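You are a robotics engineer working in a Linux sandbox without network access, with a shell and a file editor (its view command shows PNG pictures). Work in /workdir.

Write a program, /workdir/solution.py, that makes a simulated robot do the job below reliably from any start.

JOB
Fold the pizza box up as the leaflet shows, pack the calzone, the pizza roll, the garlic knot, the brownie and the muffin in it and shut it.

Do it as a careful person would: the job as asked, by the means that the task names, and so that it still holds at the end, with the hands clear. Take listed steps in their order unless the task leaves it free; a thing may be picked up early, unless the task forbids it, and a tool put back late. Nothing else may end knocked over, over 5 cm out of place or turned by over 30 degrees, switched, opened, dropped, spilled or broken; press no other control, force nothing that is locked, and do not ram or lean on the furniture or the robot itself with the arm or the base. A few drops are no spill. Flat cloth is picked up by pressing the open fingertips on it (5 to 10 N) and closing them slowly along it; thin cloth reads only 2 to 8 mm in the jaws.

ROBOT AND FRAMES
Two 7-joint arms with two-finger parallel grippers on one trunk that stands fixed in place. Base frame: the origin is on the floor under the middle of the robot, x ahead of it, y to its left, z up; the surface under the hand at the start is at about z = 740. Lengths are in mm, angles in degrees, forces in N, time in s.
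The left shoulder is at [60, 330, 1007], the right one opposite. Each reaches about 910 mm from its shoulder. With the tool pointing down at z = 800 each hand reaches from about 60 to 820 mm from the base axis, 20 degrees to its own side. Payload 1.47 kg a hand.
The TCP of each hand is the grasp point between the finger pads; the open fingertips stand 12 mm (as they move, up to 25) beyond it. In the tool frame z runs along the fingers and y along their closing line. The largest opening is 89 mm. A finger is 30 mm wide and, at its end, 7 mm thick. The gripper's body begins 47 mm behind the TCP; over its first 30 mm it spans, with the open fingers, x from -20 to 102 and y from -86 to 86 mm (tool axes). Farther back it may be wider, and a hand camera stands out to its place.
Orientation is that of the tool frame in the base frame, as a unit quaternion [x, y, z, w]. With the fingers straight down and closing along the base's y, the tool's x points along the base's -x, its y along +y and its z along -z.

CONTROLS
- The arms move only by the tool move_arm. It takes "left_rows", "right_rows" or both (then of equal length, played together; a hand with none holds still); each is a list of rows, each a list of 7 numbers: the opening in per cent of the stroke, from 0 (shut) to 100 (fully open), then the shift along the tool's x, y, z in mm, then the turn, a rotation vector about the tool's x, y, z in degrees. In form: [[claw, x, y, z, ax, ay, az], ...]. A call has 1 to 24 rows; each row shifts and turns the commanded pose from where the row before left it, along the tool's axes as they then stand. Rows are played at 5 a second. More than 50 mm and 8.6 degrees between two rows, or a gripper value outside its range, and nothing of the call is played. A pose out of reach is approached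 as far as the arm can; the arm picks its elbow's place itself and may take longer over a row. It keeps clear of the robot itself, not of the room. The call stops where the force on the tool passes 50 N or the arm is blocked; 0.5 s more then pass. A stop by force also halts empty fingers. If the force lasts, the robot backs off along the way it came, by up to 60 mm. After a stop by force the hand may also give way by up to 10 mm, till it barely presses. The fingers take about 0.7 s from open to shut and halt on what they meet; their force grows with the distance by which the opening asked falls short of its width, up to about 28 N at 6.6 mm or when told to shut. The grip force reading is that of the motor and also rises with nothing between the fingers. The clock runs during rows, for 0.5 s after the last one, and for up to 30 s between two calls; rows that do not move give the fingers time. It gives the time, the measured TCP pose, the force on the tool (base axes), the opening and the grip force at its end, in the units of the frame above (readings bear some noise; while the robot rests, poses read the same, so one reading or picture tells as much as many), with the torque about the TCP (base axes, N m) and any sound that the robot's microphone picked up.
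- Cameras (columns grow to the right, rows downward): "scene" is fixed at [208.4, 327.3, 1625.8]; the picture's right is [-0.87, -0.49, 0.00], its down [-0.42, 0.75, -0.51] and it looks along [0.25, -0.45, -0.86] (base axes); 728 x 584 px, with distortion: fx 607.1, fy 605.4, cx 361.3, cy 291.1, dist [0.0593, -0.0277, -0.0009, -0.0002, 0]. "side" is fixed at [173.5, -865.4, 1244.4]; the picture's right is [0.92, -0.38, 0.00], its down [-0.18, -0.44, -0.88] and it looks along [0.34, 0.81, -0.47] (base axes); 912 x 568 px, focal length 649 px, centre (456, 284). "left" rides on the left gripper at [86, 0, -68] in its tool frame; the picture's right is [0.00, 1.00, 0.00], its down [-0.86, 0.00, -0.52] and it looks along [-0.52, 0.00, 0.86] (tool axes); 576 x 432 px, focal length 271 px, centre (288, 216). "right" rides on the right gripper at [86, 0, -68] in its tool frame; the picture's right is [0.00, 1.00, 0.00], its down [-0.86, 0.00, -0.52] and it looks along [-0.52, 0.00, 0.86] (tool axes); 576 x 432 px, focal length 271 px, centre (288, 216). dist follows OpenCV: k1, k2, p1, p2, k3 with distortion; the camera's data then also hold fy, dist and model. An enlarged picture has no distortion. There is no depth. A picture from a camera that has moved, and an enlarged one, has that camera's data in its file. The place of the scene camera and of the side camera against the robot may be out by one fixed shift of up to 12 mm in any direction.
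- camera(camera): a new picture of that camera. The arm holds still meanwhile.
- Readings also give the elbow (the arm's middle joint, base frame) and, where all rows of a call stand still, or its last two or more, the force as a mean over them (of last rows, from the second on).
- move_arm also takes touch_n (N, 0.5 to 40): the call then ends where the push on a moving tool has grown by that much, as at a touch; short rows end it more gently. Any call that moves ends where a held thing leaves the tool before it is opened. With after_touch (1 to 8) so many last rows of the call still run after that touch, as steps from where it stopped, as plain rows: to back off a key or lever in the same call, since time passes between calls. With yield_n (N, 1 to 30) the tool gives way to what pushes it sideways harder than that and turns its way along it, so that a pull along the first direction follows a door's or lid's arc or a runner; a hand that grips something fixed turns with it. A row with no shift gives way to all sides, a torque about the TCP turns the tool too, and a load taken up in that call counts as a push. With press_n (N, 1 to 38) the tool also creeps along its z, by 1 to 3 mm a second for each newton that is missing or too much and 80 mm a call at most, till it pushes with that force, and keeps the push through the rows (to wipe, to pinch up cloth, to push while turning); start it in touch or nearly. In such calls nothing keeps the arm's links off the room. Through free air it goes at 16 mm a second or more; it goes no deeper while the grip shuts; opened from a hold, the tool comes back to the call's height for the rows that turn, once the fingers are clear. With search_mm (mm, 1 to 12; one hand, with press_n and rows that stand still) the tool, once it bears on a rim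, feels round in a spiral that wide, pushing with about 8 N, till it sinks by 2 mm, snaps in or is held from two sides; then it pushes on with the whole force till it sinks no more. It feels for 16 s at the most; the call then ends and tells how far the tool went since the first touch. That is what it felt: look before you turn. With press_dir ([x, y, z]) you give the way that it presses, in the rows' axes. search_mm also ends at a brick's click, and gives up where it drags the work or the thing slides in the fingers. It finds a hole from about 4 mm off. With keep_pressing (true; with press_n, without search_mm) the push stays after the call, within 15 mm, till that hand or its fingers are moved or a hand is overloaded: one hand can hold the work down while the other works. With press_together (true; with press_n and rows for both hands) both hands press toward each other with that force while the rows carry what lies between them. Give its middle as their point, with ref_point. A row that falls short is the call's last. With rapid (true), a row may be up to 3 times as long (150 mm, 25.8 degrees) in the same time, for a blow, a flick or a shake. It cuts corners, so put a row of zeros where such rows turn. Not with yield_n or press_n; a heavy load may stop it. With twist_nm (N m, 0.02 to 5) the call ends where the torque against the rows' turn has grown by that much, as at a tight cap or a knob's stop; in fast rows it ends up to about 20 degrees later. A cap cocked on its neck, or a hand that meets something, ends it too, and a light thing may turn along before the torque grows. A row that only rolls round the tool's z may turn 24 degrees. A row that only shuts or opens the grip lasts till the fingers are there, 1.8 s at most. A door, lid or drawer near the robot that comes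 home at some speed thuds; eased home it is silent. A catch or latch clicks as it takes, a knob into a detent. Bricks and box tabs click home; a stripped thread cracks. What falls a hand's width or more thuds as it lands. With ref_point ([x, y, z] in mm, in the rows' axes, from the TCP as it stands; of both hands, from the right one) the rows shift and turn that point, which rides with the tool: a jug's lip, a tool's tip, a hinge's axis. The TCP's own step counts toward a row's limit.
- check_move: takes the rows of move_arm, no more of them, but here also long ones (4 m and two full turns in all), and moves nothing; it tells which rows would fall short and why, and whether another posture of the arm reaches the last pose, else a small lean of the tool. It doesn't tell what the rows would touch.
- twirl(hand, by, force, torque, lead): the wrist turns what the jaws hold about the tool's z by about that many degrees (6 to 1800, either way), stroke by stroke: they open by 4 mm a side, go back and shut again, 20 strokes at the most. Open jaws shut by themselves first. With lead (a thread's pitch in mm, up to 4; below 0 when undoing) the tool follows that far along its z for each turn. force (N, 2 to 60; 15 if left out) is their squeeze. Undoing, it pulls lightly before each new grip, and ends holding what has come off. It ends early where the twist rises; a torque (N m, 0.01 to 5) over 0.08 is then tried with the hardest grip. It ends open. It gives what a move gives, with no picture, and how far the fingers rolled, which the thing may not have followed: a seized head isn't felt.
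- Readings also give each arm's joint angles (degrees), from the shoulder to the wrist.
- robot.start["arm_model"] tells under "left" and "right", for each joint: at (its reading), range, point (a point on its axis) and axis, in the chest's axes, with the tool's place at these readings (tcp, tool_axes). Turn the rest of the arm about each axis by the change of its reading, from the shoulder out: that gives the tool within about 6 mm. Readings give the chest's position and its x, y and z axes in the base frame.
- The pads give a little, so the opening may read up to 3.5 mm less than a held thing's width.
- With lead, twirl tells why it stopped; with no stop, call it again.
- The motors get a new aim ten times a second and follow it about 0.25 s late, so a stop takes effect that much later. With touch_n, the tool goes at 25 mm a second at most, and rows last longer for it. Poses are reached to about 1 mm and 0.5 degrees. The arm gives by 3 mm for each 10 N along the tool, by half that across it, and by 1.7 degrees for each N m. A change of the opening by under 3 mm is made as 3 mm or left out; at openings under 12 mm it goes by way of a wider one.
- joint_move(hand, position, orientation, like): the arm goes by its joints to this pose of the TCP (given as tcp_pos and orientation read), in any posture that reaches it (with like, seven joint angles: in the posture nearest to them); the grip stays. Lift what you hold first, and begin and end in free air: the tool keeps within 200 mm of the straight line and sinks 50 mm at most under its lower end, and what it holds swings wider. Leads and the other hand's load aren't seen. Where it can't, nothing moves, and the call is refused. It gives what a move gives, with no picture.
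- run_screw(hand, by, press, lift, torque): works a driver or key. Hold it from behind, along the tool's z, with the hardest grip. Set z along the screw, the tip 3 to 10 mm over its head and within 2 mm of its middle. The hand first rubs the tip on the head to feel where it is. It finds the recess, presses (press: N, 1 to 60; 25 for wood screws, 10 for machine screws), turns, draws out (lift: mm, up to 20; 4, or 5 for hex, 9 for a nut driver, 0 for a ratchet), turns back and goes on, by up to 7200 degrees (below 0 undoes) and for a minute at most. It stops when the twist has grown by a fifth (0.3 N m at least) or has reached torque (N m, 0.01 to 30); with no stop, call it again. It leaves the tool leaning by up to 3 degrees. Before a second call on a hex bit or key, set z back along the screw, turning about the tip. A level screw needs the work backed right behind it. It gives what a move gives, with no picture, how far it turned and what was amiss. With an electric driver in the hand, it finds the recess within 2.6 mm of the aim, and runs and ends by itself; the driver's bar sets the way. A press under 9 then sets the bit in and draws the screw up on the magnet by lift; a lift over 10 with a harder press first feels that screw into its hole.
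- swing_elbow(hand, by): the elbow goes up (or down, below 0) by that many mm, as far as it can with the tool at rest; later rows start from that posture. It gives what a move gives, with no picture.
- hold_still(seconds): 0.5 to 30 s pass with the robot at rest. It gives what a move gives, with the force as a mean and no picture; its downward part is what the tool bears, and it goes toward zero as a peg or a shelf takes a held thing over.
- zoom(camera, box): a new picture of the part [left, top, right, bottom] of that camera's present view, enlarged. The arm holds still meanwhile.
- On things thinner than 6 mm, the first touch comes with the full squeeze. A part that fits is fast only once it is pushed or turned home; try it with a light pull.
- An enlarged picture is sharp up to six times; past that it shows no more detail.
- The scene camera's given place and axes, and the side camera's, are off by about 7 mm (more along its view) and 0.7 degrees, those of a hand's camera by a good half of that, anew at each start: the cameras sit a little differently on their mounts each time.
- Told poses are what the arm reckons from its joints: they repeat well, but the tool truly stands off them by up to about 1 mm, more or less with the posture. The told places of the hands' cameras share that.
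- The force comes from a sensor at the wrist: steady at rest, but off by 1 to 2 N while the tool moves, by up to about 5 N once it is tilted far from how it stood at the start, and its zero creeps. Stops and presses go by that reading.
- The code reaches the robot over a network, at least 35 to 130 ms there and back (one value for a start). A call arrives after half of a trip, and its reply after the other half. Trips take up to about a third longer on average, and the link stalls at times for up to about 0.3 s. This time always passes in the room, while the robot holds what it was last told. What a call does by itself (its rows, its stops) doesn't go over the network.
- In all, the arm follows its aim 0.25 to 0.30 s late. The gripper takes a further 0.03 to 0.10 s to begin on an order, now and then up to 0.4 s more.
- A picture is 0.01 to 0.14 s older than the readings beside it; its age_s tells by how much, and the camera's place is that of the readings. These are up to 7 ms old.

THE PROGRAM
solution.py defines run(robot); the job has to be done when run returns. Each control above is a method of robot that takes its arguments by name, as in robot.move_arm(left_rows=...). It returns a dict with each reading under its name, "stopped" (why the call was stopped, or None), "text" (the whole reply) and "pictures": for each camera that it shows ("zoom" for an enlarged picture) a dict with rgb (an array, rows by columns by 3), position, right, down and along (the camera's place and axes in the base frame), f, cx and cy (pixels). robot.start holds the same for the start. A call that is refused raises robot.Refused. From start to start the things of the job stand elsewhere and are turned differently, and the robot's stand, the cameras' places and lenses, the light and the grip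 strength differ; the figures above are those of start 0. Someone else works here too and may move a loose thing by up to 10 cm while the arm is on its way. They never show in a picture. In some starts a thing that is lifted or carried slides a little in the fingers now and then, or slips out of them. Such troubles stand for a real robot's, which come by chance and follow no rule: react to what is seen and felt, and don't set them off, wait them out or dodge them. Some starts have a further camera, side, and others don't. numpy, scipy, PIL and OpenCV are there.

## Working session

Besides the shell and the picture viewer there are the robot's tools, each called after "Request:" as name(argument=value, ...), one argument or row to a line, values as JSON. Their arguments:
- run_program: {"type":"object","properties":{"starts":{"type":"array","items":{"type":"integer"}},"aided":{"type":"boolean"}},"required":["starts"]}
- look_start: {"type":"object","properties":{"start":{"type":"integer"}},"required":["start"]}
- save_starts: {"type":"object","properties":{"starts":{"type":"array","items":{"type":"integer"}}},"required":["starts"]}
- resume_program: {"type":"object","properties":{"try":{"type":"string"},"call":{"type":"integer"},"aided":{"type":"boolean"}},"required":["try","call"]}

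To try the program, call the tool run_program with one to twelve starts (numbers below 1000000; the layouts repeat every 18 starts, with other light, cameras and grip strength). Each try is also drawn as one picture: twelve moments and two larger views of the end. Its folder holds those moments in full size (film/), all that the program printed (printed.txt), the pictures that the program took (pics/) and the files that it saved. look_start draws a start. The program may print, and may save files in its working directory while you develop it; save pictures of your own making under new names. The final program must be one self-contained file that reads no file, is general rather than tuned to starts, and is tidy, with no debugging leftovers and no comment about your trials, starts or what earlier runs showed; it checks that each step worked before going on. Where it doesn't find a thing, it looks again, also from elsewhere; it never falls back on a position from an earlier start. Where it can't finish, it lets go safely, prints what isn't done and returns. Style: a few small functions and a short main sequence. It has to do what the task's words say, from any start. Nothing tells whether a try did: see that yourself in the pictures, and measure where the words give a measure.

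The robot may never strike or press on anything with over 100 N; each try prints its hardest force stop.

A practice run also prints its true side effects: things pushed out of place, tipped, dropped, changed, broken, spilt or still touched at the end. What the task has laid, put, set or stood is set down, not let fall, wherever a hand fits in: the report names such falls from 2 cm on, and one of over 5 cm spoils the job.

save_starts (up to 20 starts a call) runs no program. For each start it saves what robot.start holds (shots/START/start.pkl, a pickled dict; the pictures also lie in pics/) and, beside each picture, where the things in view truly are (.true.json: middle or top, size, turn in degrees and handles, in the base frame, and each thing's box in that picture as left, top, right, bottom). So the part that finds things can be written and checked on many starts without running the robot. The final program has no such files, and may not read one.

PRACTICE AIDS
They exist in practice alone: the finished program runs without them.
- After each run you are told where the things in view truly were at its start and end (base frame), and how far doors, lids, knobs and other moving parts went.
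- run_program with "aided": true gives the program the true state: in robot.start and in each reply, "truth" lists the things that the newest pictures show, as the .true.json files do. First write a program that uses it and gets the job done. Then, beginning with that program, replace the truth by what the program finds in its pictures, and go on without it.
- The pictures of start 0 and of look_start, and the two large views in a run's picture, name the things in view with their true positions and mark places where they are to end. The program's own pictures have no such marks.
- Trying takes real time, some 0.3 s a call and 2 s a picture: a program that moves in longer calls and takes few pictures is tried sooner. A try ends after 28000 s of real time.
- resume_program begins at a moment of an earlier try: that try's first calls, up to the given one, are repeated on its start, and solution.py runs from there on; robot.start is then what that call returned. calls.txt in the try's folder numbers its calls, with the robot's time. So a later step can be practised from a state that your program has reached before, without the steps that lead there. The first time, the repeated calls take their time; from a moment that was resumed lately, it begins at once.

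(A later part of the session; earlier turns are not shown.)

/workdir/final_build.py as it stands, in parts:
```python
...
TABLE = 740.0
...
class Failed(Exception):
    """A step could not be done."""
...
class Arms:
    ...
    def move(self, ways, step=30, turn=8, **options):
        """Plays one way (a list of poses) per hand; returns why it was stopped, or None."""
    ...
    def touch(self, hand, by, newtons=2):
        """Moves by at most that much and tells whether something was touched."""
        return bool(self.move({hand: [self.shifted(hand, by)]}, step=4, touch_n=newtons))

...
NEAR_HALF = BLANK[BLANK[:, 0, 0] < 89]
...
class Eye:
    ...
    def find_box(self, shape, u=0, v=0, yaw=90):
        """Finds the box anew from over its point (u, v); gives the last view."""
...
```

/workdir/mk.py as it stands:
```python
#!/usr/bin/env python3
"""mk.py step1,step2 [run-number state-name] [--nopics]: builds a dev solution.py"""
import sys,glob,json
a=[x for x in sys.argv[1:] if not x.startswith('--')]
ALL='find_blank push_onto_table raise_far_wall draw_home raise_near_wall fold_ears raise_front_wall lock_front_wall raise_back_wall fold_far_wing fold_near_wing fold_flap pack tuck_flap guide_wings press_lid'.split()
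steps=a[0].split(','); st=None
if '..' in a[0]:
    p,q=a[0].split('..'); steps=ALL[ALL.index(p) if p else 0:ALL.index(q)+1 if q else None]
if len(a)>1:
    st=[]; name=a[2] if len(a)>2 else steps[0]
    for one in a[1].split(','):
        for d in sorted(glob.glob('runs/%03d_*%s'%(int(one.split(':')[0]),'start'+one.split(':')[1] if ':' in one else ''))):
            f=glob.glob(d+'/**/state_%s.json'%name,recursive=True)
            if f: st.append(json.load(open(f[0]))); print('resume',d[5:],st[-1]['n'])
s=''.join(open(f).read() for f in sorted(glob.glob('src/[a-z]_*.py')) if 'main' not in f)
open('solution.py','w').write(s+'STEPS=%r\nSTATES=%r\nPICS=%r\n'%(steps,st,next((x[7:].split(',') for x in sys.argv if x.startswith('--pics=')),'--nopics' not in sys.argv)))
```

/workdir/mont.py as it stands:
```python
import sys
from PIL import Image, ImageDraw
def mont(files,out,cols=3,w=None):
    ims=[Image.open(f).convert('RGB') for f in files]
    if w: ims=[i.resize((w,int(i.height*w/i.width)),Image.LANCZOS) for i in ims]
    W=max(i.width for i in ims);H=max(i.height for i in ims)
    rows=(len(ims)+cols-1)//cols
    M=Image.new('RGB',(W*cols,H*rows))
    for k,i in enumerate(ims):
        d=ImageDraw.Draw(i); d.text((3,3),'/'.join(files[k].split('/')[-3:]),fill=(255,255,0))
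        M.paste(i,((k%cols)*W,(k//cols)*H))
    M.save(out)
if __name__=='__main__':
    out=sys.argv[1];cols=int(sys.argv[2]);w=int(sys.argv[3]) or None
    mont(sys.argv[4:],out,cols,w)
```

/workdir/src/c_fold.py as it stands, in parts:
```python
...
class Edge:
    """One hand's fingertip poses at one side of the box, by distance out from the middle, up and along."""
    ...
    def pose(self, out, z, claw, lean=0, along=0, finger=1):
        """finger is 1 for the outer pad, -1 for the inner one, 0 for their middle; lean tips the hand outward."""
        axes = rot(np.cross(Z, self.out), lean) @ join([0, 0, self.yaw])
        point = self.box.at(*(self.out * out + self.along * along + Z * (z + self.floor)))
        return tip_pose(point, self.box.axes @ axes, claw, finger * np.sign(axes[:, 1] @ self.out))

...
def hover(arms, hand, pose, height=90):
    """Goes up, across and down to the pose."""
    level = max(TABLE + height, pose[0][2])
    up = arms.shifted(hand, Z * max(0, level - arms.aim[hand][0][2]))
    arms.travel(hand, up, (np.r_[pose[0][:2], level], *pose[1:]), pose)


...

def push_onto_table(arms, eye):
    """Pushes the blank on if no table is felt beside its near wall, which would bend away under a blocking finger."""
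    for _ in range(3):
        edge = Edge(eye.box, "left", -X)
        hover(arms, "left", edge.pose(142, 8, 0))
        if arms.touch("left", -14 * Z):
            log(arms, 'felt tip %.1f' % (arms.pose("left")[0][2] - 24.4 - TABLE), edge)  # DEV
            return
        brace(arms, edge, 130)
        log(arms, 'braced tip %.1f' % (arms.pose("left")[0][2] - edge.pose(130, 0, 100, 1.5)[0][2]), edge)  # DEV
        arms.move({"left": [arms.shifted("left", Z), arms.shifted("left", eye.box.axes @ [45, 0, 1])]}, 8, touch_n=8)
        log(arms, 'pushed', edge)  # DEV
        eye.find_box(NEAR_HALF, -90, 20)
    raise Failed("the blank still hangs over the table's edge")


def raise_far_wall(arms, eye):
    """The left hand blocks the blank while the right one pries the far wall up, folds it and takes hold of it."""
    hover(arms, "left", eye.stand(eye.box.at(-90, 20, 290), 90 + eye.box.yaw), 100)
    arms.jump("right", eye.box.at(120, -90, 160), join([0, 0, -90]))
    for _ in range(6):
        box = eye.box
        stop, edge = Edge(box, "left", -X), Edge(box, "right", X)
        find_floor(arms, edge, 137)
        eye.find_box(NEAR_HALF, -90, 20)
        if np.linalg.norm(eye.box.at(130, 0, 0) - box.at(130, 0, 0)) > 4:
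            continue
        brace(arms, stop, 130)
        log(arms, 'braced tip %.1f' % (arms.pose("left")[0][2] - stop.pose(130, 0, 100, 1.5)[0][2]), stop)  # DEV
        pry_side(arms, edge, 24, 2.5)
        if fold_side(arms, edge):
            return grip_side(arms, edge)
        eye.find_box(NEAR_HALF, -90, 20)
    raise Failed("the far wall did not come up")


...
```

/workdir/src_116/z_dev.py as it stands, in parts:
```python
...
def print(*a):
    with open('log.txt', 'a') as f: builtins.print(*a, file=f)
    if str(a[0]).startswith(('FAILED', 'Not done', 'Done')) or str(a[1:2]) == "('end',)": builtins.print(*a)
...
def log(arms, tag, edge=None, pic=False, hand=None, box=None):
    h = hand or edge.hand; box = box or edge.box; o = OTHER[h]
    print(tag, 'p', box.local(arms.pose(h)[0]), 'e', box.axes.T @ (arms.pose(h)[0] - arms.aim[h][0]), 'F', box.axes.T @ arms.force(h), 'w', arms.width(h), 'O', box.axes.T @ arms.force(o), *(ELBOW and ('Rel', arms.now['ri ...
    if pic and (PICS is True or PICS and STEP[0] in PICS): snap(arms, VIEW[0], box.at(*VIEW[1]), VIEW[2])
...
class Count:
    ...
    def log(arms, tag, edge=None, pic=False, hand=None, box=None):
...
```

```bash
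cd /workdir && cut -c1-150 runs/121_start238/log.txt; for d in runs/121_*; do echo $d; grep -E "tip|pushed|find " $d/log.txt | cut -c1-130; done
```

```text
== find_blank call 0 t 0.0
    survey [ 353.7 -174.4    1.3] share 0.36 [ 3.5  1.1 -2.9 -0.   0.1 -0. ] ('err', array([2.7, 0.6, 0.3]))
    after ([351.0, -175.0, 741.0], -179.0, 0) 
        bw~-0 lid 0
== push_onto_table call 10 t 20.5
felt tip -4.1 p [-142.1   -1.    20.3] e [0. 0. 0.] F [0.  0.1 0.7] w 0.0 O [-0.2  0.3 -0.2]
    after ([351.0, -175.0, 742.0], -179.0, 0) 
== raise_far_wall call 13 t 27.2
    find [ 350.  -175.6    1.6] share 0.32  ('err', array([-1. , -0.6,  0.6]))
braced tip 3.0 p [-86.5  -0.9  16.4] e [-0.1 -0.4  1.1] F [-0.1 -0.2  2.2] w 88.9 O [-0.2  0.3 -0.5]
arc 1.0 p [99.4 -0.5 25.8] e [ 5.2 -0.5  1.5] F [ 9.6  0.7 -0.5] w 54.9 O [-5.1 -0.3 10.2]
arc 6.5 p [96.3 -0.4 31.3] e [ 5.2 -0.4  1.2] F [10.4  0.4 -0.8] w 54.9 O [-5.4 -0.1 10.3]
arc 12.0 p [93.7 -1.  37.9] e [ 5.4 -1.   1.5] F [11.1  0.6 -0.9] w 55.3 O [-6.2 -0.1 10.5]
arc 16.9 p [90.7 -0.7 43.8] e [ 5.9 -0.7  1.6] F [12.2 -0.3 -0.3] w 55.3 O [-7.2  0.1 10.8]
arc 21.7 p [87.6 -0.6 49.5] e [ 6.8 -0.6  2.3] F [12.8  0.6  0. ] w 55.6 O [-8.4  0.2 11.1]
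arc 25.4 p [82.8 -0.7 54.1] e [ 6.4 -0.7  2.6] F [12.3  0.1 -0.1] w 55.3 O [-8.5 -0.1 10.6]
pried p [111.9  -0.2  42.7] e [-0.8 -0.2  0.2] F [-0.8 -0.1  0. ] w 53.2 O [-5.1 -0.9  8.4]
over p [47.9 -0.3 46.4] e [-0.  -0.3  0. ] F [ 0.2 -0.   0.1] w 31.1 O [-4.8 -1.2  8.1]
STOPPED stopped in row 3 (left hand): the held thing left the tool; the commanded pose is now the measured one
    find [ 329.6 -177.     1.1] share 0.37  ('err', array([-0.4, -1. ,  0.1]))
    find [ 329.  -177.1    0.9] share 0.28  ('err', array([-1. , -1.1, -0.1]))
braced tip 1.8 p [-85.4   0.5  15.2] e [0.9 1.  0.4] F [ 0.2 -0.4  0.2] w 88.9 O [-0.4 -0.7  1.3]
arc 0.9 p [100.1  -1.3  26. ] e [ 5.9 -1.3  1.4] F [11.   0.3 -1.1] w 55.3 O [-7.5  0.6  9.4]
arc 5.7 p [98.  -1.6 30.8] e [ 6.9 -1.6  0.4] F [12.7 -0.8 -2.2] w 55.3 O [-9.5  1.   9.9]
arc 11.5 p [96.1 -2.3 37.7] e [ 7.7 -2.3  0.9] F [14.7 -0.8 -2.3] w 55.6 O [-11.5   1.1  10.6]
arc 17.8 p [93.2 -1.8 45. ] e [ 8.2 -1.8  2.4] F [14.  -1.6  0.9] w 55.6 O [-12.    1.1  10.4]
arc 23.3 p [90.9 -1.8 51.4] e [10.  -1.8  3.9] F [16.2 -1.3  3.6] w 56.0 O [-12.3   1.1  10.6]
arc 28.5 p [87.5 -1.4 57.5] e [10.5 -1.4  5.5] F [16.2 -2.5  7.5] w 56.3 O [-12.2   1.   10.4]
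pried p [112.7  -1.   42.4] e [ 0.  -1.  -0.4] F [-0.1  0.6 -0.3] w 53.2 O [-2.5 -0.1  7.8]
over p [54.   0.2 49.3] e [6.1 0.2 2.6] F [9.  0.9 2.1] w 32.9 O [-4.5  0.4  8.3]
    after ([330.0, -177.0, 742.0], -180.0, 0) ls=90
== draw_home call 58 t 100.2
    find [ 430.3 -157.5   -4.5] share 0.56  ('err', array([ 0.3, -0.5,  0.5]))
    after ([430.0, -157.0, 742.0], 175.0, 0) ls=90
== end call 63 t 106.5
runs/121_start206
felt tip 0.1 p [-141.4    0.5   24.5] e [0. 0. 0.] F [-0.3  0.4  0.2] w 0.0 O [-0.1  0.2 -0.3]
    find [ 514.7 -140.4  -13.7] share 0.55  ('err', array([-1.3,  0.6,  0.3]))
braced tip 0.7 p [-86.5   0.8  14.1] e [-0.5  0.8  0.2] F [-0.2  0.1  0.5] w 88.8 O [0. 0. 0.]
    find [ 427.9 -158.9   -5. ] share 0.55  ('err', array([-1.1,  0.1, -0. ]))
runs/121_start220
felt tip -5.7 p [-142.4   -0.9   18.7] e [0. 0. 0.] F [-0.2  0.1  0.2] w 0.0 O [ 0.   0.  -0.2]
    find [ 349.9 -175.6    1.1] share 0.25  ('err', array([-1.1, -0.6,  0.1]))
braced tip -0.4 p [-85.9   0.3  13. ] e [-0.4  0.6 -0.2] F [-0.3  0.3  0.2] w 89.0 O [-0.2  0.   0.1]
    find [ 430.2 -157.3   -5.2] share 0.55  ('err', array([-1.8, -0.3, -0.2]))
runs/121_start231
felt tip -0.2 p [-141.2   -0.3   24.2] e [0. 0. 0.] F [ 0.2 -0.4 -0.1] w 0.0 O [ 0.   0.  -0.1]
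    find [ 363.6 -138.5  -14.5] share 0.49  ('err', array([-0.4, -0.5,  0.5]))
braced tip 0.6 p [-86.8  -0.5  14. ] e [-1.   0.2  0.3] F [-0.1 -0.3  0.7] w 88.8 O [0.  0.2 0. ]
    find [ 430.3 -158.5   -5.2] share 0.54  ('err', array([-0.7, -0.5, -0.2]))
runs/121_start233
felt tip 0.3 p [-142.1   -1.1   24.7] e [0. 0. 0.] F [ 0.1 -0.1  0.5] w 0.0 O [ 0.   0.2 -0.4]
    find [377.9 -92.    2.3] share 0.56  ('err', array([-1.1, -0. ,  0.3]))
braced tip 0.5 p [-86.8   0.1  13.9] e [ 0.  -0.1  0.2] F [-0.5 -0.2  0.5] w 88.8 O [-0.3 -0.2  0.2]
    find [ 431.1 -158.    -5.1] share 0.56  ('err', array([-0.9,  0. , -0.1]))
runs/121_start238
felt tip -4.1 p [-142.1   -1.    20.3] e [0. 0. 0.] F [0.  0.1 0.7] w 0.0 O [-0.2  0.3 -0.2]
    find [ 350.  -175.6    1.6] share 0.32  ('err', array([-1. , -0.6,  0.6]))
braced tip 3.0 p [-86.5  -0.9  16.4] e [-0.1 -0.4  1.1] F [-0.1 -0.2  2.2] w 88.9 O [-0.2  0.3 -0.5]
    find [ 329.6 -177.     1.1] share 0.37  ('err', array([-0.4, -1. ,  0.1]))
    find [ 329.  -177.1    0.9] share 0.28  ('err', array([-1. , -1.1, -0.1]))
braced tip 1.8 p [-85.4   0.5  15.2] e [0.9 1.  0.4] F [ 0.2 -0.4  0.2] w 88.9 O [-0.4 -0.7  1.3]
    find [ 430.3 -157.5   -4.5] share 0.56  ('err', array([ 0.3, -0.5,  0.5]))
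runs/121_start239
felt tip 0.2 p [-141.7   -0.    24.6] e [0. 0. 0.] F [-0.4  0.5  0.9] w 0.0 O [-0.   0.2 -0.1]
    find [ 372.9 -173.9   -9.5] share 0.49  ('err', array([-1.1, -0.9, -0.5]))
braced tip 0.5 p [-86.2   0.3  13.9] e [0.1 0.6 0. ] F [-0.5  0.4  0.3] w 88.8 O [0.1 0.4 0.3]
    find [ 429.6 -158.    -5.5] share 0.55  ('err', array([-1.4, -1. , -0.5]))
```

```bash
cd /workdir && sed -n 9,26p runs/121_start238/calls.txt | tr '\n' ';'; cat > solution.py <<'EOF'
import numpy as np
def run(robot):
    s = robot.start
    print(s['text'][:900])
    for i in range(6):
        r = robot.move_arm(left_rows=[[s['left_gripper_width']/0.887 if s['left_gripper_width'] < 88 else 100, 0, 0, 2 * (i > 0), 0, 0, 0]] * 2)
        print(r['left_tcp_pos'], r['left_ft_force'], r['left_ft_torque'], r['stopped'])
        if i in (0, 5):
            robot.camera(camera='left'); robot.camera(camera='right')
            for cam in ('side', 'scene'):
                p = robot.camera(camera=cam)['pictures'][cam]; H, W = p['rgb'].shape[:2]; d = np.array([240, -175, 760.]) - p['position']; z = d @ np.array(p['along'])
                c = np.array([p['cx'] + p['f'] * (d @ np.array(p['right'])) / z, p['cy'] + p['f'] * (d @ np.array(p['down'])) / z])
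                w = 200 * p['f'] / np.linalg.norm(d) / 2; h = w * H / W
                robot.zoom(camera=cam, box=[int(c[0] - w), int(c[1] - h), int(c[0] + w), int(c[1] + h)])
EOF
```

```text
9 20.6 s camera;10 22.8 s camera;11 25.6 s move_arm;12 27.2 s move_arm;13 27.3 s camera;14 29.9 s move_arm;15 31.7 s joint_move;16 33.5 s move_arm;17 34.8 s move_arm;18 36.1 s move_arm;19 36.1 s camera;20 38.5 s move_arm;21 39.9 s move_arm;22 40.7 s move_arm;23 41.7 s move_arm;24 42.5 s move_arm;25 44.3 s move_arm;26 46.4 s move_arm;
```

Request:
resume_program(
  try="121_start238",
  call=13,
  aided=true,
)

```text
start 238: the program ran to its end; ended at 34 s after 18 calls; force stops 0; side effects: pizza box is still touched; pizza box right side is still touched; picture: runs/122_start238/film.png
truly, at the start (base frame, mm): pizza box middle [351.0, -175.0, 741.0], turned -179.0 degrees; calzone middle [315.0, 192.0, 764.0], turned -89.0 degrees; pizza box inside top [351.0, -176.0, 743.0], turned -179.0 degrees; pizza roll middle [417.0, 196.0, 763.0], turned -89.0 degrees; garlic knot middle [519.0, 197.0, 763.0], turned -89.0 degrees; brownie middle [367.0, 123.0, 763.0], turned -89.0 degrees; muffin middle [469.0, 124.0, 766.0], turned -89.0 degrees; pizza box front wall middle [349.0, -59.0, 741.0], turned to -0.0 degrees (shut 90.0, open 0.0); pizza box wall top middle [348.0, -34.0, 741.0], turned to 0.0 degrees (shut 90.0, open 0.0); pizza box inner wall middle [348.0, -10.0, 741.0], turned to 0.0 degrees (shut 90.0, open 0.0); pizza box left front ear middle [459.0, -55.0, 741.0], turned to -0.0 degrees (shut 90.0, open 0.0); pizza box left side middle [462.0, -172.0, 741.0], turned to 0.0 degrees (shut 90.0, open 0.0); pizza box right front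 ear middle [238.0, -59.0, 741.0], turned to -0.0 degrees (shut 90.0, open 0.0); bread board middle [417.0, 160.0, 746.0], turned -89.0 degrees; pizza box right side middle [240.0, -177.0, 741.0], turned to 0.0 degrees (shut 90.0, open 0.0); pizza box back wall middle [354.0, -290.0, 741.0], turned to -0.0 degrees (shut 90.0, open 0.0)
truly, at the end (base frame, mm): pizza box middle [298.0, -175.0, 828.0], turned -177.0 degrees; calzone middle [315.0, 192.0, 764.0], turned -89.0 degrees; pizza box inside top [296.0, -177.0, 828.0], turned -177.0 degrees; pizza roll middle [417.0, 196.0, 763.0], turned -89.0 degrees; garlic knot middle [519.0, 197.0, 763.0], turned -89.0 degrees; brownie middle [367.0, 123.0, 763.0], turned -89.0 degrees; muffin middle [469.0, 124.0, 766.0], turned -89.0 degrees; pizza box right side middle [232.0, -178.0, 739.0], turned to -4.2 degrees (shut 90.0, open 0.0); pizza box left lid wing middle [364.0, -401.0, 913.0], turned to 0.0 degrees (shut 90.0, open 0.0); pizza box right back ear middle [234.0, -293.0, 742.0], turned to 0.1 degrees (shut 90.0, open 0.0); pizza box back wall middle [300.0, -291.0, 830.0], turned to -0.3 degrees (shut 90.0, open 0.0); pizza box front wall middle [296.0, -59.0, 825.0], turned to -0.0 degrees (shut 90.0, open 0.0); pizza box lid middle [302.0, -401.0, 833.0], turned to -0.3 degrees (shut 90.0, open 0.0); pizza box lid flap middle [305.0, -507.0, 835.0], turned to 0.0 degrees (shut 90.0, open 0.0); pizza box left back ear middle [367.0, -286.0, 918.0], turned to -0.0 degrees (shut 90.0, open 0.0); pizza box wall top middle [295.0, -34.0, 824.0], turned to -0.0 degrees (shut 90.0, open 0.0)
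truly, parts that move: pizza box front wall turns from 90 (shut) to 0 (open) degrees: -0 at the start, -0 to -0 on the way, -0 at the end; pizza box wall top turns from 90 (shut) to 0 (open) degrees: 0 at the start, 0 to 0 on the way, -0 at the end; pizza box inner wall turns from 90 (shut) to 0 (open) degrees: 0 at the start, 0 to 0 on the way, -0 at the end; pizza box left front ear turns from 90 (shut) to 0 (open) degrees: -0 at the start, -0 to -0 on the way, -0 at the end; pizza box left side turns from 90 (shut) to 0 (open) degrees: 0 at the start, 0 to 0 on the way, 0 at the end; pizza box right front ear turns from 90 (shut) to 0 (open) degrees: -0 at the start, -0 to 0.2 on the way, 0.2 at the end; pizza box right side turns from 90 (shut) to 0 (open) degrees: 0 at the start, -4.2 to 0 on the way, -4.2 at the end; pizza box back wall turns from 90 (shut) to 0 (open) degrees: -0 at the start, -0.8 to -0 on the way, -0.3 at the end
taken
[212.0, -178.9, 760.2] [-0.1, -0.2, 0.4] [0.03, -0.02, 0.01] None
[211.9, -179.4, 759.9] [-0.9, 1.6, 6.9] [0.02, -0.1, 0.05] None
[211.9, -179.4, 756.3] [-1.4, 1.6, 7.0] [0.04, -0.09, 0.06] None
[210.8, -179.1, 750.2] [-1.4, -0.6, 3.6] [0.02, 0.02, 0.01] None
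[210.0, -179.2, 746.5] [-3.9, 0.3, 4.8] [0.05, -0.1, 0.01] None
[208.3, -180.2, 743.7] [-5.2, 1.4, 7.5] [0.05, -0.11, 0.02] None
```

Request:
resume_program(
  try="121_start238",
  call=21,
  aided=true,
)

```text
start 238: the program ran to its end; ended at 47 s after 18 calls; force stops 0; side effects: pizza box is still touched; pizza box right side is still touched; picture: runs/123_start238/film.png
truly, at the start (base frame, mm): pizza box middle [351.0, -175.0, 741.0], turned -179.0 degrees; calzone middle [315.0, 192.0, 764.0], turned -89.0 degrees; pizza box inside top [351.0, -176.0, 743.0], turned -179.0 degrees; pizza roll middle [417.0, 196.0, 763.0], turned -89.0 degrees; garlic knot middle [519.0, 197.0, 763.0], turned -89.0 degrees; brownie middle [367.0, 123.0, 763.0], turned -89.0 degrees; muffin middle [469.0, 124.0, 766.0], turned -89.0 degrees; pizza box front wall middle [349.0, -59.0, 741.0], turned to -0.0 degrees (shut 90.0, open 0.0); pizza box wall top middle [348.0, -34.0, 741.0], turned to 0.0 degrees (shut 90.0, open 0.0); pizza box inner wall middle [348.0, -10.0, 741.0], turned to 0.0 degrees (shut 90.0, open 0.0); pizza box left front ear middle [459.0, -55.0, 741.0], turned to -0.0 degrees (shut 90.0, open 0.0); pizza box left side middle [462.0, -172.0, 741.0], turned to 0.0 degrees (shut 90.0, open 0.0); pizza box right front ear middle [238.0, -59.0, 741.0], turned to -0.0 degrees (shut 90.0, open 0.0); bread board middle [417.0, 160.0, 746.0], turned -89.0 degrees; pizza box right side middle [240.0, -177.0, 741.0], turned to 0.0 degrees (shut 90.0, open 0.0); pizza box back wall middle [354.0, -290.0, 741.0], turned to -0.0 degrees (shut 90.0, open 0.0)
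truly, at the end (base frame, mm): pizza box middle [353.0, -177.0, 741.0], turned -179.0 degrees; calzone middle [315.0, 192.0, 764.0], turned -89.0 degrees; pizza box inside top [353.0, -179.0, 743.0], turned -179.0 degrees; pizza roll middle [417.0, 196.0, 763.0], turned -89.0 degrees; garlic knot middle [519.0, 197.0, 763.0], turned -89.0 degrees; brownie middle [367.0, 123.0, 763.0], turned -89.0 degrees; muffin middle [469.0, 124.0, 766.0], turned -89.0 degrees; pizza box left side middle [463.0, -174.0, 741.0], turned to 0.0 degrees (shut 90.0, open 0.0); pizza box right side middle [242.0, -180.0, 741.0], turned to -0.1 degrees (shut 90.0, open 0.0); pizza box left front ear middle [460.0, -57.0, 742.0], turned to 0.0 degrees (shut 90.0, open 0.0); pizza box right back ear middle [245.0, -295.0, 741.0], turned to 0.1 degrees (shut 90.0, open 0.0); pizza box left back ear middle [466.0, -290.0, 742.0], turned to 0.0 degrees (shut 90.0, open 0.0); pizza box right front ear middle [239.0, -62.0, 741.0], turned to 0.1 degrees (shut 90.0, open 0.0); pizza box front wall middle [350.0, -61.0, 741.0], turned to 0.0 degrees (shut 90.0, open 0.0); pizza box back wall middle [355.0, -293.0, 741.0], turned to 0.0 degrees (shut 90.0, open 0.0); pizza box wall top middle [349.0, -36.0, 742.0], turned to -0.0 degrees (shut 90.0, open 0.0)
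truly, parts that move: pizza box front wall turns from 90 (shut) to 0 (open) degrees: -0 at the start, -0 to -0 on the way, 0 at the end; pizza box wall top turns from 90 (shut) to 0 (open) degrees: 0 at the start, 0 to 0 on the way, -0 at the end; pizza box inner wall turns from 90 (shut) to 0 (open) degrees: 0 at the start, 0 to 0 on the way, -0 at the end; pizza box left front ear turns from 90 (shut) to 0 (open) degrees: -0 at the start, -0 to -0 on the way, 0 at the end; pizza box left side turns from 90 (shut) to 0 (open) degrees: 0 at the start, 0 to 0 on the way, 0 at the end; pizza box right front ear turns from 90 (shut) to 0 (open) degrees: -0 at the start, -0 to 0.1 on the way, 0.1 at the end; pizza box right side turns from 90 (shut) to 0 (open) degrees: 0 at the start, -0.8 to 0 on the way, -0.1 at the end; pizza box back wall turns from 90 (shut) to 0 (open) degrees: -0 at the start, -0 to -0 on the way, 0 at the end
clock: 39.9
left_tcp_pos: [263.3, -176.9, 755.2]
left_orientation: [0.716, -0.698, 0.008, -0.009]
left_ft_force: [-0.4, 0.1, 0.3]
left_ft_torque: [-0.01, -0.07, 0.02]
left_gripper_width: 88.9
left_gripper_force: 0.1
left_joint angles: [72.7, 32.1, -4.4, 110.9, 1.7, 36.8, -21.1]
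left_elbow: [122.8, 139.9, 1226.9]
right_tcp_pos: [466.0, -172.0, 765.1]
right_orientation: [0.698, 0.715, -0.031, -0.027]
right_ft_force: [-0.2, 0.1, -0.2]
right_ft_torque: [-0.02, 0.0, 0.01]
right_gripper_width: 53.2
right_gripper_force: 0.1
right_joint angles: [-48.8, 49.8, 72.0, 127.3, -58.2, 57.1, -30.9]
right_elbow: [252.0, -472.9, 1183.9]
left joints allow a turn about the tool's z of: [190.0, -230.0]
chest position: [0.0, 0.0, 1007.1]
chest axes: [[1.0, 0.0, 0.0], [0.0, 1.0, 0.0], [0.0, 0.0, 1.0]]
stopped in row 4 (left hand): the force on the tool changed by as much as was asked; the commanded pose now li
[263.4, -177.0, 755.4] [-0.2, 0.2, 0.2] [-0.03, -0.04, 0.02] None
[263.5, -177.5, 754.6] [-1.2, 1.1, 5.8] [0.02, -0.24, 0.03] None
[263.8, -177.8, 754.2] [-2.9, 4.8, 12.4] [0.03, -0.32, 0.08] None
[264.5, -179.2, 754.0] [-3.5, 5.8, 17.1] [0.07, -0.41, 0.12] None
[265.0, -179.4, 753.5] [-4.8, 8.5, 24.8] [0.14, -0.54, 0.13] None
[265.0, -179.6, 753.1] [-6.3, 11.7, 31.8] [0.22, -0.65, 0.18] None
```

```bash
cd /workdir && ls runs/123_start238/pics/*.png | tail -12 | xargs -n1 basename | tr '\n' ' '; python3 mont.py v/a.png 3 520 $(ls runs/123_start238/pics/*.png | tail -12 | grep -E "left|zoom")
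```

```text
032_left.png 033_right.png 034_side.png 035_zoom.png 036_scene.png 037_zoom.png 044_left.png 045_right.png 046_side.png 047_zoom.png 048_scene.png 049_zoom.png 
```

View /workdir/v/a.png

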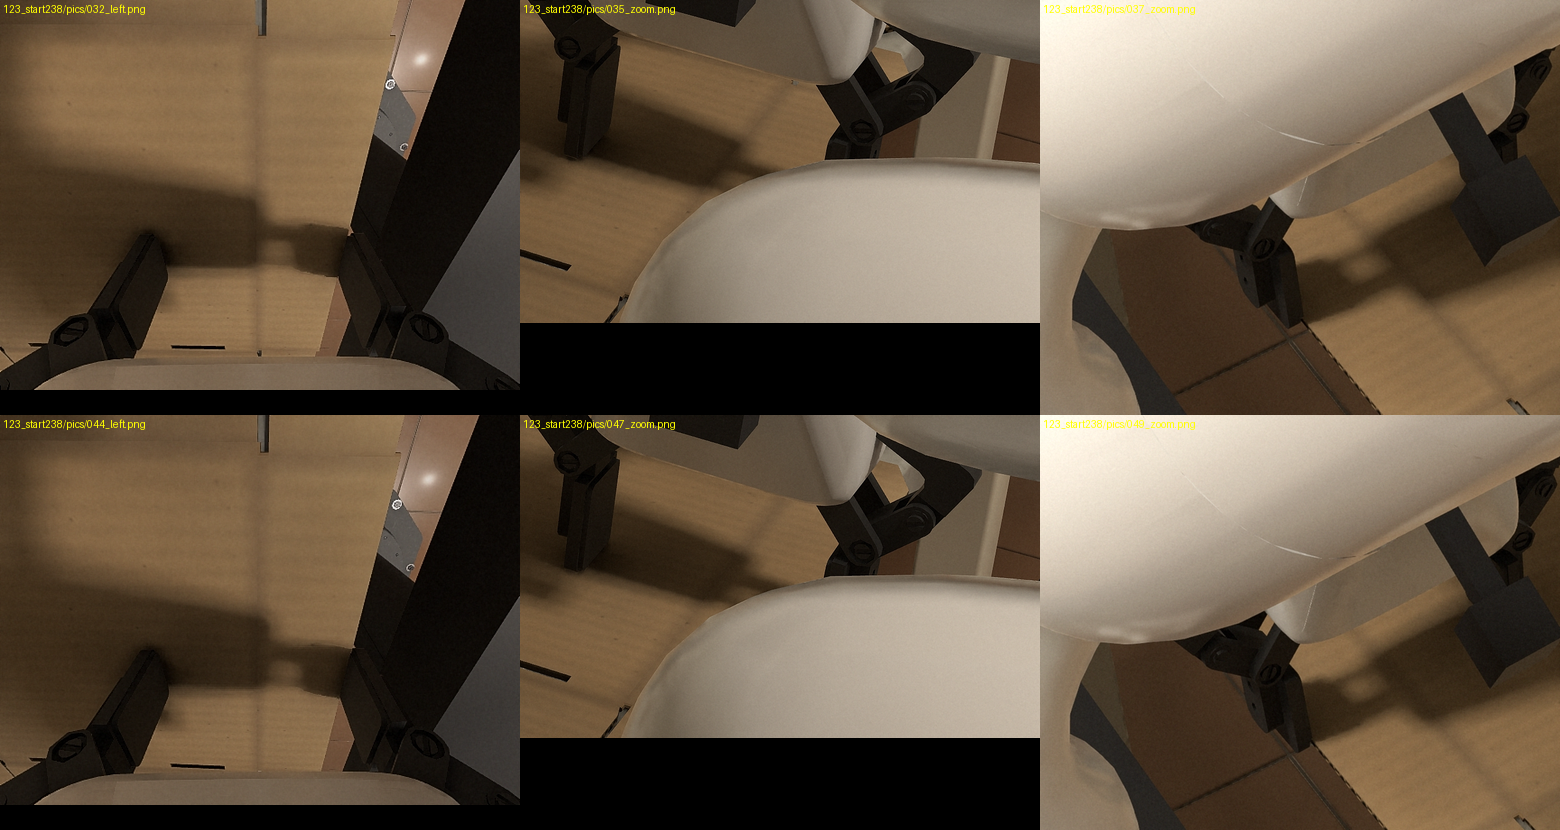

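```bash
cd /workdir && python3 - <<'EOF'
p='src/c_fold.py'; s=open(p).read()
a=s.index('def push_onto_table'); b=s.index('def raise_far_wall')
s=s[:a]+'''def push_onto_table(arms, eye):
    """Pushes the blank on if no table is felt beside its near wall, which would bend away under a blocking finger."""
    for _ in range(3):
        edge = Edge(eye.box, "left", -X)
        hover(arms, "left", edge.pose(147, 8, 0))
        if arms.touch("left", -12 * Z):
            log(arms, 'felt tip %.1f' % (arms.pose("left")[0][2] - 24.4 - TABLE), edge)  # DEV
            return
        arms.move({"left": [edge.pose(147, 1.3, 0), edge.pose(90, 1.3, 0)]}, step=8, touch_n=8)
        log(arms, 'pushed', edge)  # DEV
        eye.find_box(NEAR_HALF, -90, 20)
    raise Failed("the blank still hangs over the table's edge")


'''+s[b:]
open(p,'w').write(s)
EOF
./mk.py ..draw_home --nopics
```

```text
(no output)
```

Request:
run_program(
  starts=[238,220,202,184,231],
  aided=true,
)

```text
start 238: the program ran to its end; ended at 82 s after 47 calls; force stops 0; side effects: pizza box left side is still touched; picture: runs/124_start238/film.png
truly, at the start (base frame, mm): pizza box middle [351.0, -175.0, 741.0], turned -179.0 degrees; calzone middle [315.0, 192.0, 764.0], turned -89.0 degrees; pizza box inside top [351.0, -176.0, 743.0], turned -179.0 degrees; pizza roll middle [417.0, 196.0, 763.0], turned -89.0 degrees; garlic knot middle [519.0, 197.0, 763.0], turned -89.0 degrees; brownie middle [367.0, 123.0, 763.0], turned -89.0 degrees; muffin middle [469.0, 124.0, 766.0], turned -89.0 degrees; pizza box front wall middle [349.0, -59.0, 741.0], turned to -0.0 degrees (shut 90.0, open 0.0); pizza box wall top middle [348.0, -34.0, 741.0], turned to 0.0 degrees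 (shut 90.0, open 0.0); pizza box inner wall middle [348.0, -10.0, 741.0], turned to 0.0 degrees (shut 90.0, open 0.0); pizza box left front ear middle [459.0, -55.0, 741.0], turned to -0.0 degrees (shut 90.0, open 0.0); pizza box left side middle [462.0, -172.0, 741.0], turned to 0.0 degrees (shut 90.0, open 0.0); pizza box right front ear middle [238.0, -59.0, 741.0], turned to -0.0 degrees (shut 90.0, open 0.0); bread board middle [417.0, 160.0, 746.0], turned -89.0 degrees; pizza box right side middle [240.0, -177.0, 741.0], turned to 0.0 degrees (shut 90.0, open 0.0); pizza box back wall middle [354.0, -290.0, 741.0], turned to -0.0 degrees (shut 90.0, open 0.0)
truly, at the end (base frame, mm): pizza box middle [430.0, -157.0, 742.0], turned 175.0 degrees; calzone middle [315.0, 192.0, 764.0], turned -89.0 degrees; pizza box inside top [430.0, -158.0, 743.0], turned 175.0 degrees; pizza roll middle [417.0, 196.0, 763.0], turned -89.0 degrees; garlic knot middle [519.0, 197.0, 763.0], turned -89.0 degrees; brownie middle [367.0, 123.0, 763.0], turned -89.0 degrees; muffin middle [469.0, 124.0, 766.0], turned -89.0 degrees; pizza box left side middle [519.0, -164.0, 763.0], turned to 89.8 degrees (shut 90.0, open 0.0); pizza box left back ear middle [509.0, -279.0, 763.0], turned to -1.1 degrees (shut 90.0, open 0.0); pizza box left front ear middle [529.0, -47.0, 763.0], turned to -1.1 degrees (shut 90.0, open 0.0); pizza box front wall middle [440.0, -41.0, 742.0], turned to 0.1 degrees (shut 90.0, open 0.0); pizza box back wall middle [420.0, -272.0, 742.0], turned to -0.0 degrees (shut 90.0, open 0.0); pizza box wall top middle [442.0, -16.0, 742.0], turned to 0.0 degrees (shut 90.0, open 0.0); pizza box inner wall middle [444.0, 8.0, 742.0], turned to -0.0 degrees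 (shut 90.0, open 0.0); pizza box right front ear middle [330.0, -30.0, 742.0], turned to 0.1 degrees (shut 90.0, open 0.0); pizza box right side middle [320.0, -147.0, 742.0], turned to 0.0 degrees (shut 90.0, open 0.0)
truly, parts that move: pizza box front wall turns from 90 (shut) to 0 (open) degrees: -0 at the start, -0 to 0.1 on the way, 0.1 at the end; pizza box wall top turns from 90 (shut) to 0 (open) degrees: 0 at the start, 0 to 0 on the way, 0 at the end; pizza box inner wall turns from 90 (shut) to 0 (open) degrees: 0 at the start, 0 to 0 on the way, -0 at the end; pizza box left front ear turns from 90 (shut) to 0 (open) degrees: -0 at the start, -3.3 to -0 on the way, -1.1 at the end; pizza box left side turns from 90 (shut) to 0 (open) degrees: 0 at the start, 0 to 136 on the way, 89.8 at the end; pizza box right front ear turns from 90 (shut) to 0 (open) degrees: -0 at the start, -0 to 0.1 on the way, 0.1 at the end; pizza box right side turns from 90 (shut) to 0 (open) degrees: 0 at the start, 0 to 0.6 on the way, 0 at the end; pizza box back wall turns from 90 (shut) to 0 (open) degrees: -0 at the start, -0.1 to 0.2 on the way, -0 at the end
== end call 47 t 81.9

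start 220: the program ran to its end; ended at 49 s after 26 calls; force stops 0; side effects: none; picture: runs/124_start220/film.png
truly, at the start (base frame, mm): pizza box middle [351.0, -175.0, 741.0], turned -179.0 degrees; calzone middle [315.0, 192.0, 764.0], turned -89.0 degrees; pizza box inside top [351.0, -176.0, 743.0], turned -179.0 degrees; pizza roll middle [417.0, 196.0, 763.0], turned -89.0 degrees; garlic knot middle [519.0, 197.0, 763.0], turned -89.0 degrees; brownie middle [367.0, 123.0, 763.0], turned -89.0 degrees; muffin middle [469.0, 124.0, 766.0], turned -89.0 degrees; pizza box left front ear middle [459.0, -55.0, 741.0], turned to -0.0 degrees (shut 90.0, open 0.0); pizza box left side middle [462.0, -172.0, 741.0], turned to 0.0 degrees (shut 90.0, open 0.0); pizza box front wall middle [349.0, -59.0, 741.0], turned to -0.0 degrees (shut 90.0, open 0.0); pizza box wall top middle [348.0, -34.0, 741.0], turned to 0.0 degrees (shut 90.0, open 0.0); pizza box inner wall middle [348.0, -10.0, 741.0], turned to 0.0 degrees (shut 90.0, open 0.0); pizza box left back ear middle [464.0, -287.0, 741.0], turned to 0.0 degrees (shut 90.0, open 0.0); pizza box back wall middle [354.0, -290.0, 741.0], turned to -0.0 degrees (shut 90.0, open 0.0); pizza box right front ear middle [238.0, -59.0, 741.0], turned to -0.0 degrees (shut 90.0, open 0.0); pizza box right side middle [240.0, -177.0, 741.0], turned to 0.0 degrees (shut 90.0, open 0.0)
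truly, at the end (base frame, mm): pizza box middle [386.0, -182.0, 742.0], turned 178.0 degrees; calzone middle [315.0, 192.0, 764.0], turned -89.0 degrees; pizza box inside top [386.0, -184.0, 743.0], turned 178.0 degrees; pizza roll middle [417.0, 196.0, 763.0], turned -89.0 degrees; garlic knot middle [519.0, 197.0, 763.0], turned -89.0 degrees; brownie middle [367.0, 123.0, 763.0], turned -89.0 degrees; muffin middle [469.0, 124.0, 766.0], turned -89.0 degrees; pizza box right front ear middle [279.0, -61.0, 742.0], turned to 0.1 degrees (shut 90.0, open 0.0); pizza box right side middle [276.0, -179.0, 742.0], turned to -0.0 degrees (shut 90.0, open 0.0); pizza box front wall middle [390.0, -66.0, 742.0], turned to 0.0 degrees (shut 90.0, open 0.0); pizza box wall top middle [391.0, -41.0, 742.0], turned to -0.0 degrees (shut 90.0, open 0.0); pizza box inner wall middle [391.0, -17.0, 742.0], turned to -0.0 degrees (shut 90.0, open 0.0); pizza box right back ear middle [272.0, -294.0, 742.0], turned to 0.1 degrees (shut 90.0, open 0.0); pizza box lid middle [379.0, -408.0, 742.0], turned to -0.0 degrees (shut 90.0, open 0.0); pizza box right lid wing middle [278.0, -408.0, 742.0], turned to 0.0 degrees (shut 90.0, open 0.0); pizza box lid flap middle [376.0, -514.0, 742.0], turned to -0.0 degrees (shut 90.0, open 0.0)
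truly, parts that move: pizza box left front ear turns from 90 (shut) to 0 (open) degrees: -0 at the start, -0 to -0 on the way, -0 at the end; pizza box left side turns from 90 (shut) to 0 (open) degrees: 0 at the start, 0 to 0 on the way, 0 at the end; pizza box front wall turns from 90 (shut) to 0 (open) degrees: -0 at the start, -0 to -0 on the way, 0 at the end; pizza box wall top turns from 90 (shut) to 0 (open) degrees: 0 at the start, 0 to 0 on the way, -0 at the end; pizza box inner wall turns from 90 (shut) to 0 (open) degrees: 0 at the start, 0 to 0 on the way, -0 at the end; pizza box left back ear turns from 90 (shut) to 0 (open) degrees: 0 at the start, 0 to 0 on the way, 0 at the end; pizza box back wall turns from 90 (shut) to 0 (open) degrees: -0 at the start, -0 to -0 on the way, 0 at the end; pizza box right front ear turns from 90 (shut) to 0 (open) degrees: -0 at the start, -0 to 0.1 on the way, 0.1 at the end
FAILED push_onto_table the blank still hangs over the table's edge

start 202: the program ran to its end; ended at 49 s after 26 calls; force stops 0; side effects: none; picture: runs/124_start202/film.png
truly, at the start (base frame, mm): pizza box middle [351.0, -175.0, 741.0], turned -179.0 degrees; calzone middle [315.0, 192.0, 764.0], turned -89.0 degrees; pizza box inside top [351.0, -176.0, 743.0], turned -179.0 degrees; pizza roll middle [417.0, 196.0, 763.0], turned -89.0 degrees; garlic knot middle [519.0, 197.0, 763.0], turned -89.0 degrees; brownie middle [367.0, 123.0, 763.0], turned -89.0 degrees; muffin middle [469.0, 125.0, 766.0], turned -89.0 degrees; pizza box left front ear middle [459.0, -54.0, 741.0], turned to -0.0 degrees (shut 90.0, open 0.0); pizza box left side middle [462.0, -172.0, 741.0], turned to 0.0 degrees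 (shut 90.0, open 0.0); pizza box front wall middle [349.0, -59.0, 741.0], turned to -0.0 degrees (shut 90.0, open 0.0); pizza box wall top middle [348.0, -34.0, 741.0], turned to 0.0 degrees (shut 90.0, open 0.0); bread board middle [417.0, 160.0, 746.0], turned -89.0 degrees; pizza box inner wall middle [348.0, -9.0, 741.0], turned to 0.0 degrees (shut 90.0, open 0.0); pizza box left back ear middle [464.0, -287.0, 741.0], turned to 0.0 degrees (shut 90.0, open 0.0); pizza box right front ear middle [238.0, -59.0, 741.0], turned to -0.0 degrees (shut 90.0, open 0.0); pizza box back wall middle [354.0, -290.0, 741.0], turned to -0.0 degrees (shut 90.0, open 0.0)
truly, at the end (base frame, mm): pizza box middle [379.0, -179.0, 742.0], turned 180.0 degrees; pizza box inside top [379.0, -181.0, 743.0], turned 180.0 degrees; garlic knot middle [519.0, 197.0, 763.0], turned -89.0 degrees; muffin middle [469.0, 125.0, 766.0], turned -89.0 degrees; pizza box right side middle [268.0, -179.0, 742.0], turned to -0.0 degrees (shut 90.0, open 0.0); pizza box right front ear middle [269.0, -61.0, 742.0], turned to 0.1 degrees (shut 90.0, open 0.0); pizza box front wall middle [379.0, -63.0, 742.0], turned to 0.0 degrees (shut 90.0, open 0.0); pizza box wall top middle [379.0, -38.0, 742.0], turned to -0.0 degrees (shut 90.0, open 0.0); pizza box inner wall middle [379.0, -14.0, 742.0], turned to -0.0 degrees (shut 90.0, open 0.0); pizza box right back ear middle [268.0, -294.0, 742.0], turned to 0.1 degrees (shut 90.0, open 0.0); pizza box lid middle [378.0, -405.0, 742.0], turned to 0.0 degrees (shut 90.0, open 0.0); pizza box right lid wing middle [277.0, -408.0, 742.0], turned to 0.0 degrees (shut 90.0, open 0.0); pizza box lid flap middle [377.0, -511.0, 742.0], turned to -0.0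 degrees (shut 90.0, open 0.0); pizza box back wall middle [378.0, -295.0, 742.0], turned to -0.0 degrees (shut 90.0, open 0.0); pizza box left side middle [489.0, -179.0, 742.0], turned to 0.0 degrees (shut 90.0, open 0.0); pizza box left front ear middle [489.0, -62.0, 742.0], turned to 0.0 degrees (shut 90.0, open 0.0)
truly, parts that move: pizza box left front ear turns from 90 (shut) to 0 (open) degrees: -0 at the start, -0 to -0 on the way, 0 at the end; pizza box left side turns from 90 (shut) to 0 (open) degrees: 0 at the start, 0 to 0 on the way, 0 at the end; pizza box front wall turns from 90 (shut) to 0 (open) degrees: -0 at the start, -0 to -0 on the way, 0 at the end; pizza box wall top turns from 90 (shut) to 0 (open) degrees: 0 at the start, 0 to 0 on the way, -0 at the end; pizza box inner wall turns from 90 (shut) to 0 (open) degrees: 0 at the start, 0 to 0 on the way, -0 at the end; pizza box left back ear turns from 90 (shut) to 0 (open) degrees: 0 at the start, 0 to 0 on the way, 0 at the end; pizza box right front ear turns from 90 (shut) to 0 (open) degrees: -0 at the start, -0 to 0.1 on the way, 0.1 at the end; pizza box back wall turns from 90 (shut) to 0 (open) degrees: -0 at the start, -0 to -0 on the way, -0 at the end
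FAILED push_onto_table the blank still hangs over the table's edge

start 184: the program ran to its end; ended at 84 s after 46 calls; force stops 0; side effects: pizza box left side is still touched; picture: runs/124_start184/film.png
truly, at the start (base frame, mm): pizza box middle [351.0, -175.0, 741.0], turned -179.0 degrees; calzone middle [315.0, 192.0, 764.0], turned -89.0 degrees; pizza box inside top [351.0, -176.0, 743.0], turned -179.0 degrees; pizza roll middle [417.0, 196.0, 763.0], turned -89.0 degrees; garlic knot middle [519.0, 197.0, 763.0], turned -89.0 degrees; brownie middle [367.0, 123.0, 763.0], turned -89.0 degrees; muffin middle [469.0, 125.0, 766.0], turned -89.0 degrees; pizza box left front ear middle [459.0, -54.0, 741.0], turned to -0.0 degrees (shut 90.0, open 0.0); pizza box front wall middle [349.0, -59.0, 741.0], turned to -0.0 degrees (shut 90.0, open 0.0); pizza box left side middle [462.0, -172.0, 741.0], turned to 0.0 degrees (shut 90.0, open 0.0); pizza box wall top middle [348.0, -34.0, 741.0], turned to 0.0 degrees (shut 90.0, open 0.0); pizza box inner wall middle [348.0, -9.0, 741.0], turned to 0.0 degrees (shut 90.0, open 0.0); bread board middle [417.0, 160.0, 746.0], turned -89.0 degrees; pizza box right front ear middle [238.0, -59.0, 741.0], turned to -0.0 degrees (shut 90.0, open 0.0); pizza box left back ear middle [464.0, -287.0, 741.0], turned to 0.0 degrees (shut 90.0, open 0.0); pizza box leaflet middle [750.0, -191.0, 873.0], turned -88.0 degrees
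truly, at the end (base frame, mm): pizza box middle [429.0, -156.0, 742.0], turned 175.0 degrees; calzone middle [315.0, 192.0, 764.0], turned -89.0 degrees; pizza box inside top [429.0, -158.0, 743.0], turned 175.0 degrees; pizza roll middle [417.0, 196.0, 763.0], turned -89.0 degrees; garlic knot middle [519.0, 197.0, 763.0], turned -89.0 degrees; brownie middle [367.0, 123.0, 763.0], turned -89.0 degrees; muffin middle [469.0, 125.0, 766.0], turned -89.0 degrees; pizza box left side middle [518.0, -164.0, 763.0], turned to 89.8 degrees (shut 90.0, open 0.0); pizza box left back ear middle [509.0, -278.0, 763.0], turned to -1.1 degrees (shut 90.0, open 0.0); pizza box left front ear middle [529.0, -46.0, 763.0], turned to -1.1 degrees (shut 90.0, open 0.0); pizza box front wall middle [440.0, -41.0, 742.0], turned to 0.3 degrees (shut 90.0, open 0.0); pizza box back wall middle [419.0, -271.0, 742.0], turned to -0.2 degrees (shut 90.0, open 0.0); pizza box wall top middle [442.0, -16.0, 742.0], turned to -0.0 degrees (shut 90.0, open 0.0); pizza box inner wall middle [444.0, 9.0, 742.0], turned to -0.0 degrees (shut 90.0, open 0.0); pizza box right front ear middle [330.0, -29.0, 742.0], turned to 0.2 degrees (shut 90.0, open 0.0); pizza box right side middle [319.0, -146.0, 742.0], turned to 0.0 degrees (shut 90.0, open 0.0)
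truly, parts that move: pizza box left front ear turns from 90 (shut) to 0 (open) degrees: -0 at the start, -3.7 to -0 on the way, -1.1 at the end; pizza box front wall turns from 90 (shut) to 0 (open) degrees: -0 at the start, -0 to 0.3 on the way, 0.3 at the end; pizza box left side turns from 90 (shut) to 0 (open) degrees: 0 at the start, 0 to 136.2 on the way, 89.8 at the end; pizza box wall top turns from 90 (shut) to 0 (open) degrees: 0 at the start, 0 to 0 on the way, -0 at the end; pizza box inner wall turns from 90 (shut) to 0 (open) degrees: 0 at the start, 0 to 0 on the way, -0 at the end; pizza box right front ear turns from 90 (shut) to 0 (open) degrees: -0 at the start, -0 to 0.2 on the way, 0.2 at the end; pizza box left back ear turns from 90 (shut) to 0 (open) degrees: 0 at the start, -3.7 to 0 on the way, -1.1 at the end; pizza box lid turns from 90 (shut) to 0 (open) degrees: 0 at the start, 0 to 0 on the way, 0 at the end
== end call 46 t 83.3

start 231: the program ran to its end; ended at 90 s after 51 calls; force stops 0; side effects: pizza box left side is still touched; picture: runs/124_start231/film.png
truly, at the start (base frame, mm): pizza box middle [364.0, -138.0, 741.0], turned 165.0 degrees; calzone middle [302.0, 192.0, 764.0], turned -85.0 degrees; pizza box inside top [363.0, -140.0, 743.0], turned 165.0 degrees; pizza roll middle [403.0, 204.0, 763.0], turned -85.0 degrees; garlic knot middle [505.0, 212.0, 763.0], turned -85.0 degrees; brownie middle [359.0, 128.0, 763.0], turned -85.0 degrees; muffin middle [460.0, 136.0, 766.0], turned -85.0 degrees; pizza box left side middle [471.0, -166.0, 741.0], turned to 0.0 degrees (shut 90.0, open 0.0); pizza box left front ear middle [501.0, -52.0, 741.0], turned to -0.0 degrees (shut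 90.0, open 0.0); pizza box front wall middle [393.0, -26.0, 741.0], turned to -0.0 degrees (shut 90.0, open 0.0); pizza box wall top middle [400.0, -2.0, 741.0], turned to -0.0 degrees (shut 90.0, open 0.0); pizza box left back ear middle [441.0, -277.0, 741.0], turned to 0.0 degrees (shut 90.0, open 0.0); pizza box inner wall middle [406.0, 22.0, 741.0], turned to 0.0 degrees (shut 90.0, open 0.0); pizza box back wall middle [335.0, -250.0, 741.0], turned to -0.0 degrees (shut 90.0, open 0.0); pizza box right side middle [257.0, -110.0, 741.0], turned to 0.0 degrees (shut 90.0, open 0.0); bread board middle [406.0, 168.0, 746.0], turned -85.0 degrees
truly, at the end (base frame, mm): pizza box middle [430.0, -157.0, 742.0], turned 175.0 degrees; calzone middle [302.0, 192.0, 764.0], turned -85.0 degrees; pizza box inside top [430.0, -159.0, 743.0], turned 175.0 degrees; pizza roll middle [403.0, 204.0, 763.0], turned -85.0 degrees; garlic knot middle [505.0, 212.0, 763.0], turned -85.0 degrees; brownie middle [359.0, 128.0, 763.0], turned -85.0 degrees; muffin middle [460.0, 136.0, 766.0], turned -85.0 degrees; pizza box left side middle [519.0, -165.0, 763.0], turned to 89.7 degrees (shut 90.0, open 0.0); pizza box left front ear middle [530.0, -48.0, 763.0], turned to -0.9 degrees (shut 90.0, open 0.0); pizza box left back ear middle [509.0, -280.0, 763.0], turned to -1.0 degrees (shut 90.0, open 0.0); pizza box front wall middle [440.0, -42.0, 742.0], turned to 0.1 degrees (shut 90.0, open 0.0); pizza box back wall middle [419.0, -273.0, 742.0], turned to -0.1 degrees (shut 90.0, open 0.0); pizza box wall top middle [442.0, -17.0, 742.0], turned to 0.0 degrees (shut 90.0, open 0.0); pizza box inner wall middle [445.0, 7.0, 742.0], turned to 0.0 degrees (shut 90.0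, open 0.0); pizza box right front ear middle [330.0, -30.0, 742.0], turned to 0.1 degrees (shut 90.0, open 0.0); pizza box right side middle [320.0, -148.0, 742.0], turned to 0.0 degrees (shut 90.0, open 0.0)
truly, parts that move: pizza box left side turns from 90 (shut) to 0 (open) degrees: 0 at the start, 0 to 136.5 on the way, 89.7 at the end; pizza box left front ear turns from 90 (shut) to 0 (open) degrees: -0 at the start, -4.4 to -0 on the way, -0.9 at the end; pizza box front wall turns from 90 (shut) to 0 (open) degrees: -0 at the start, -0 to 0.1 on the way, 0.1 at the end; pizza box wall top turns from 90 (shut) to 0 (open) degrees: -0 at the start, -0 to -0 on the way, 0 at the end; pizza box left back ear turns from 90 (shut) to 0 (open) degrees: 0 at the start, -4.3 to 0 on the way, -1 at the end; pizza box inner wall turns from 90 (shut) to 0 (open) degrees: 0 at the start, 0 to 0 on the way, 0 at the end; pizza box back wall turns from 90 (shut) to 0 (open) degrees: -0 at the start, -0.1 to -0 on the way, -0.1 at the end; pizza box right side turns from 90 (shut) to 0 (open) degrees: 0 at the start, -0.2 to 0.1 on the way, 0 at the end
== end call 51 t 89.3
```

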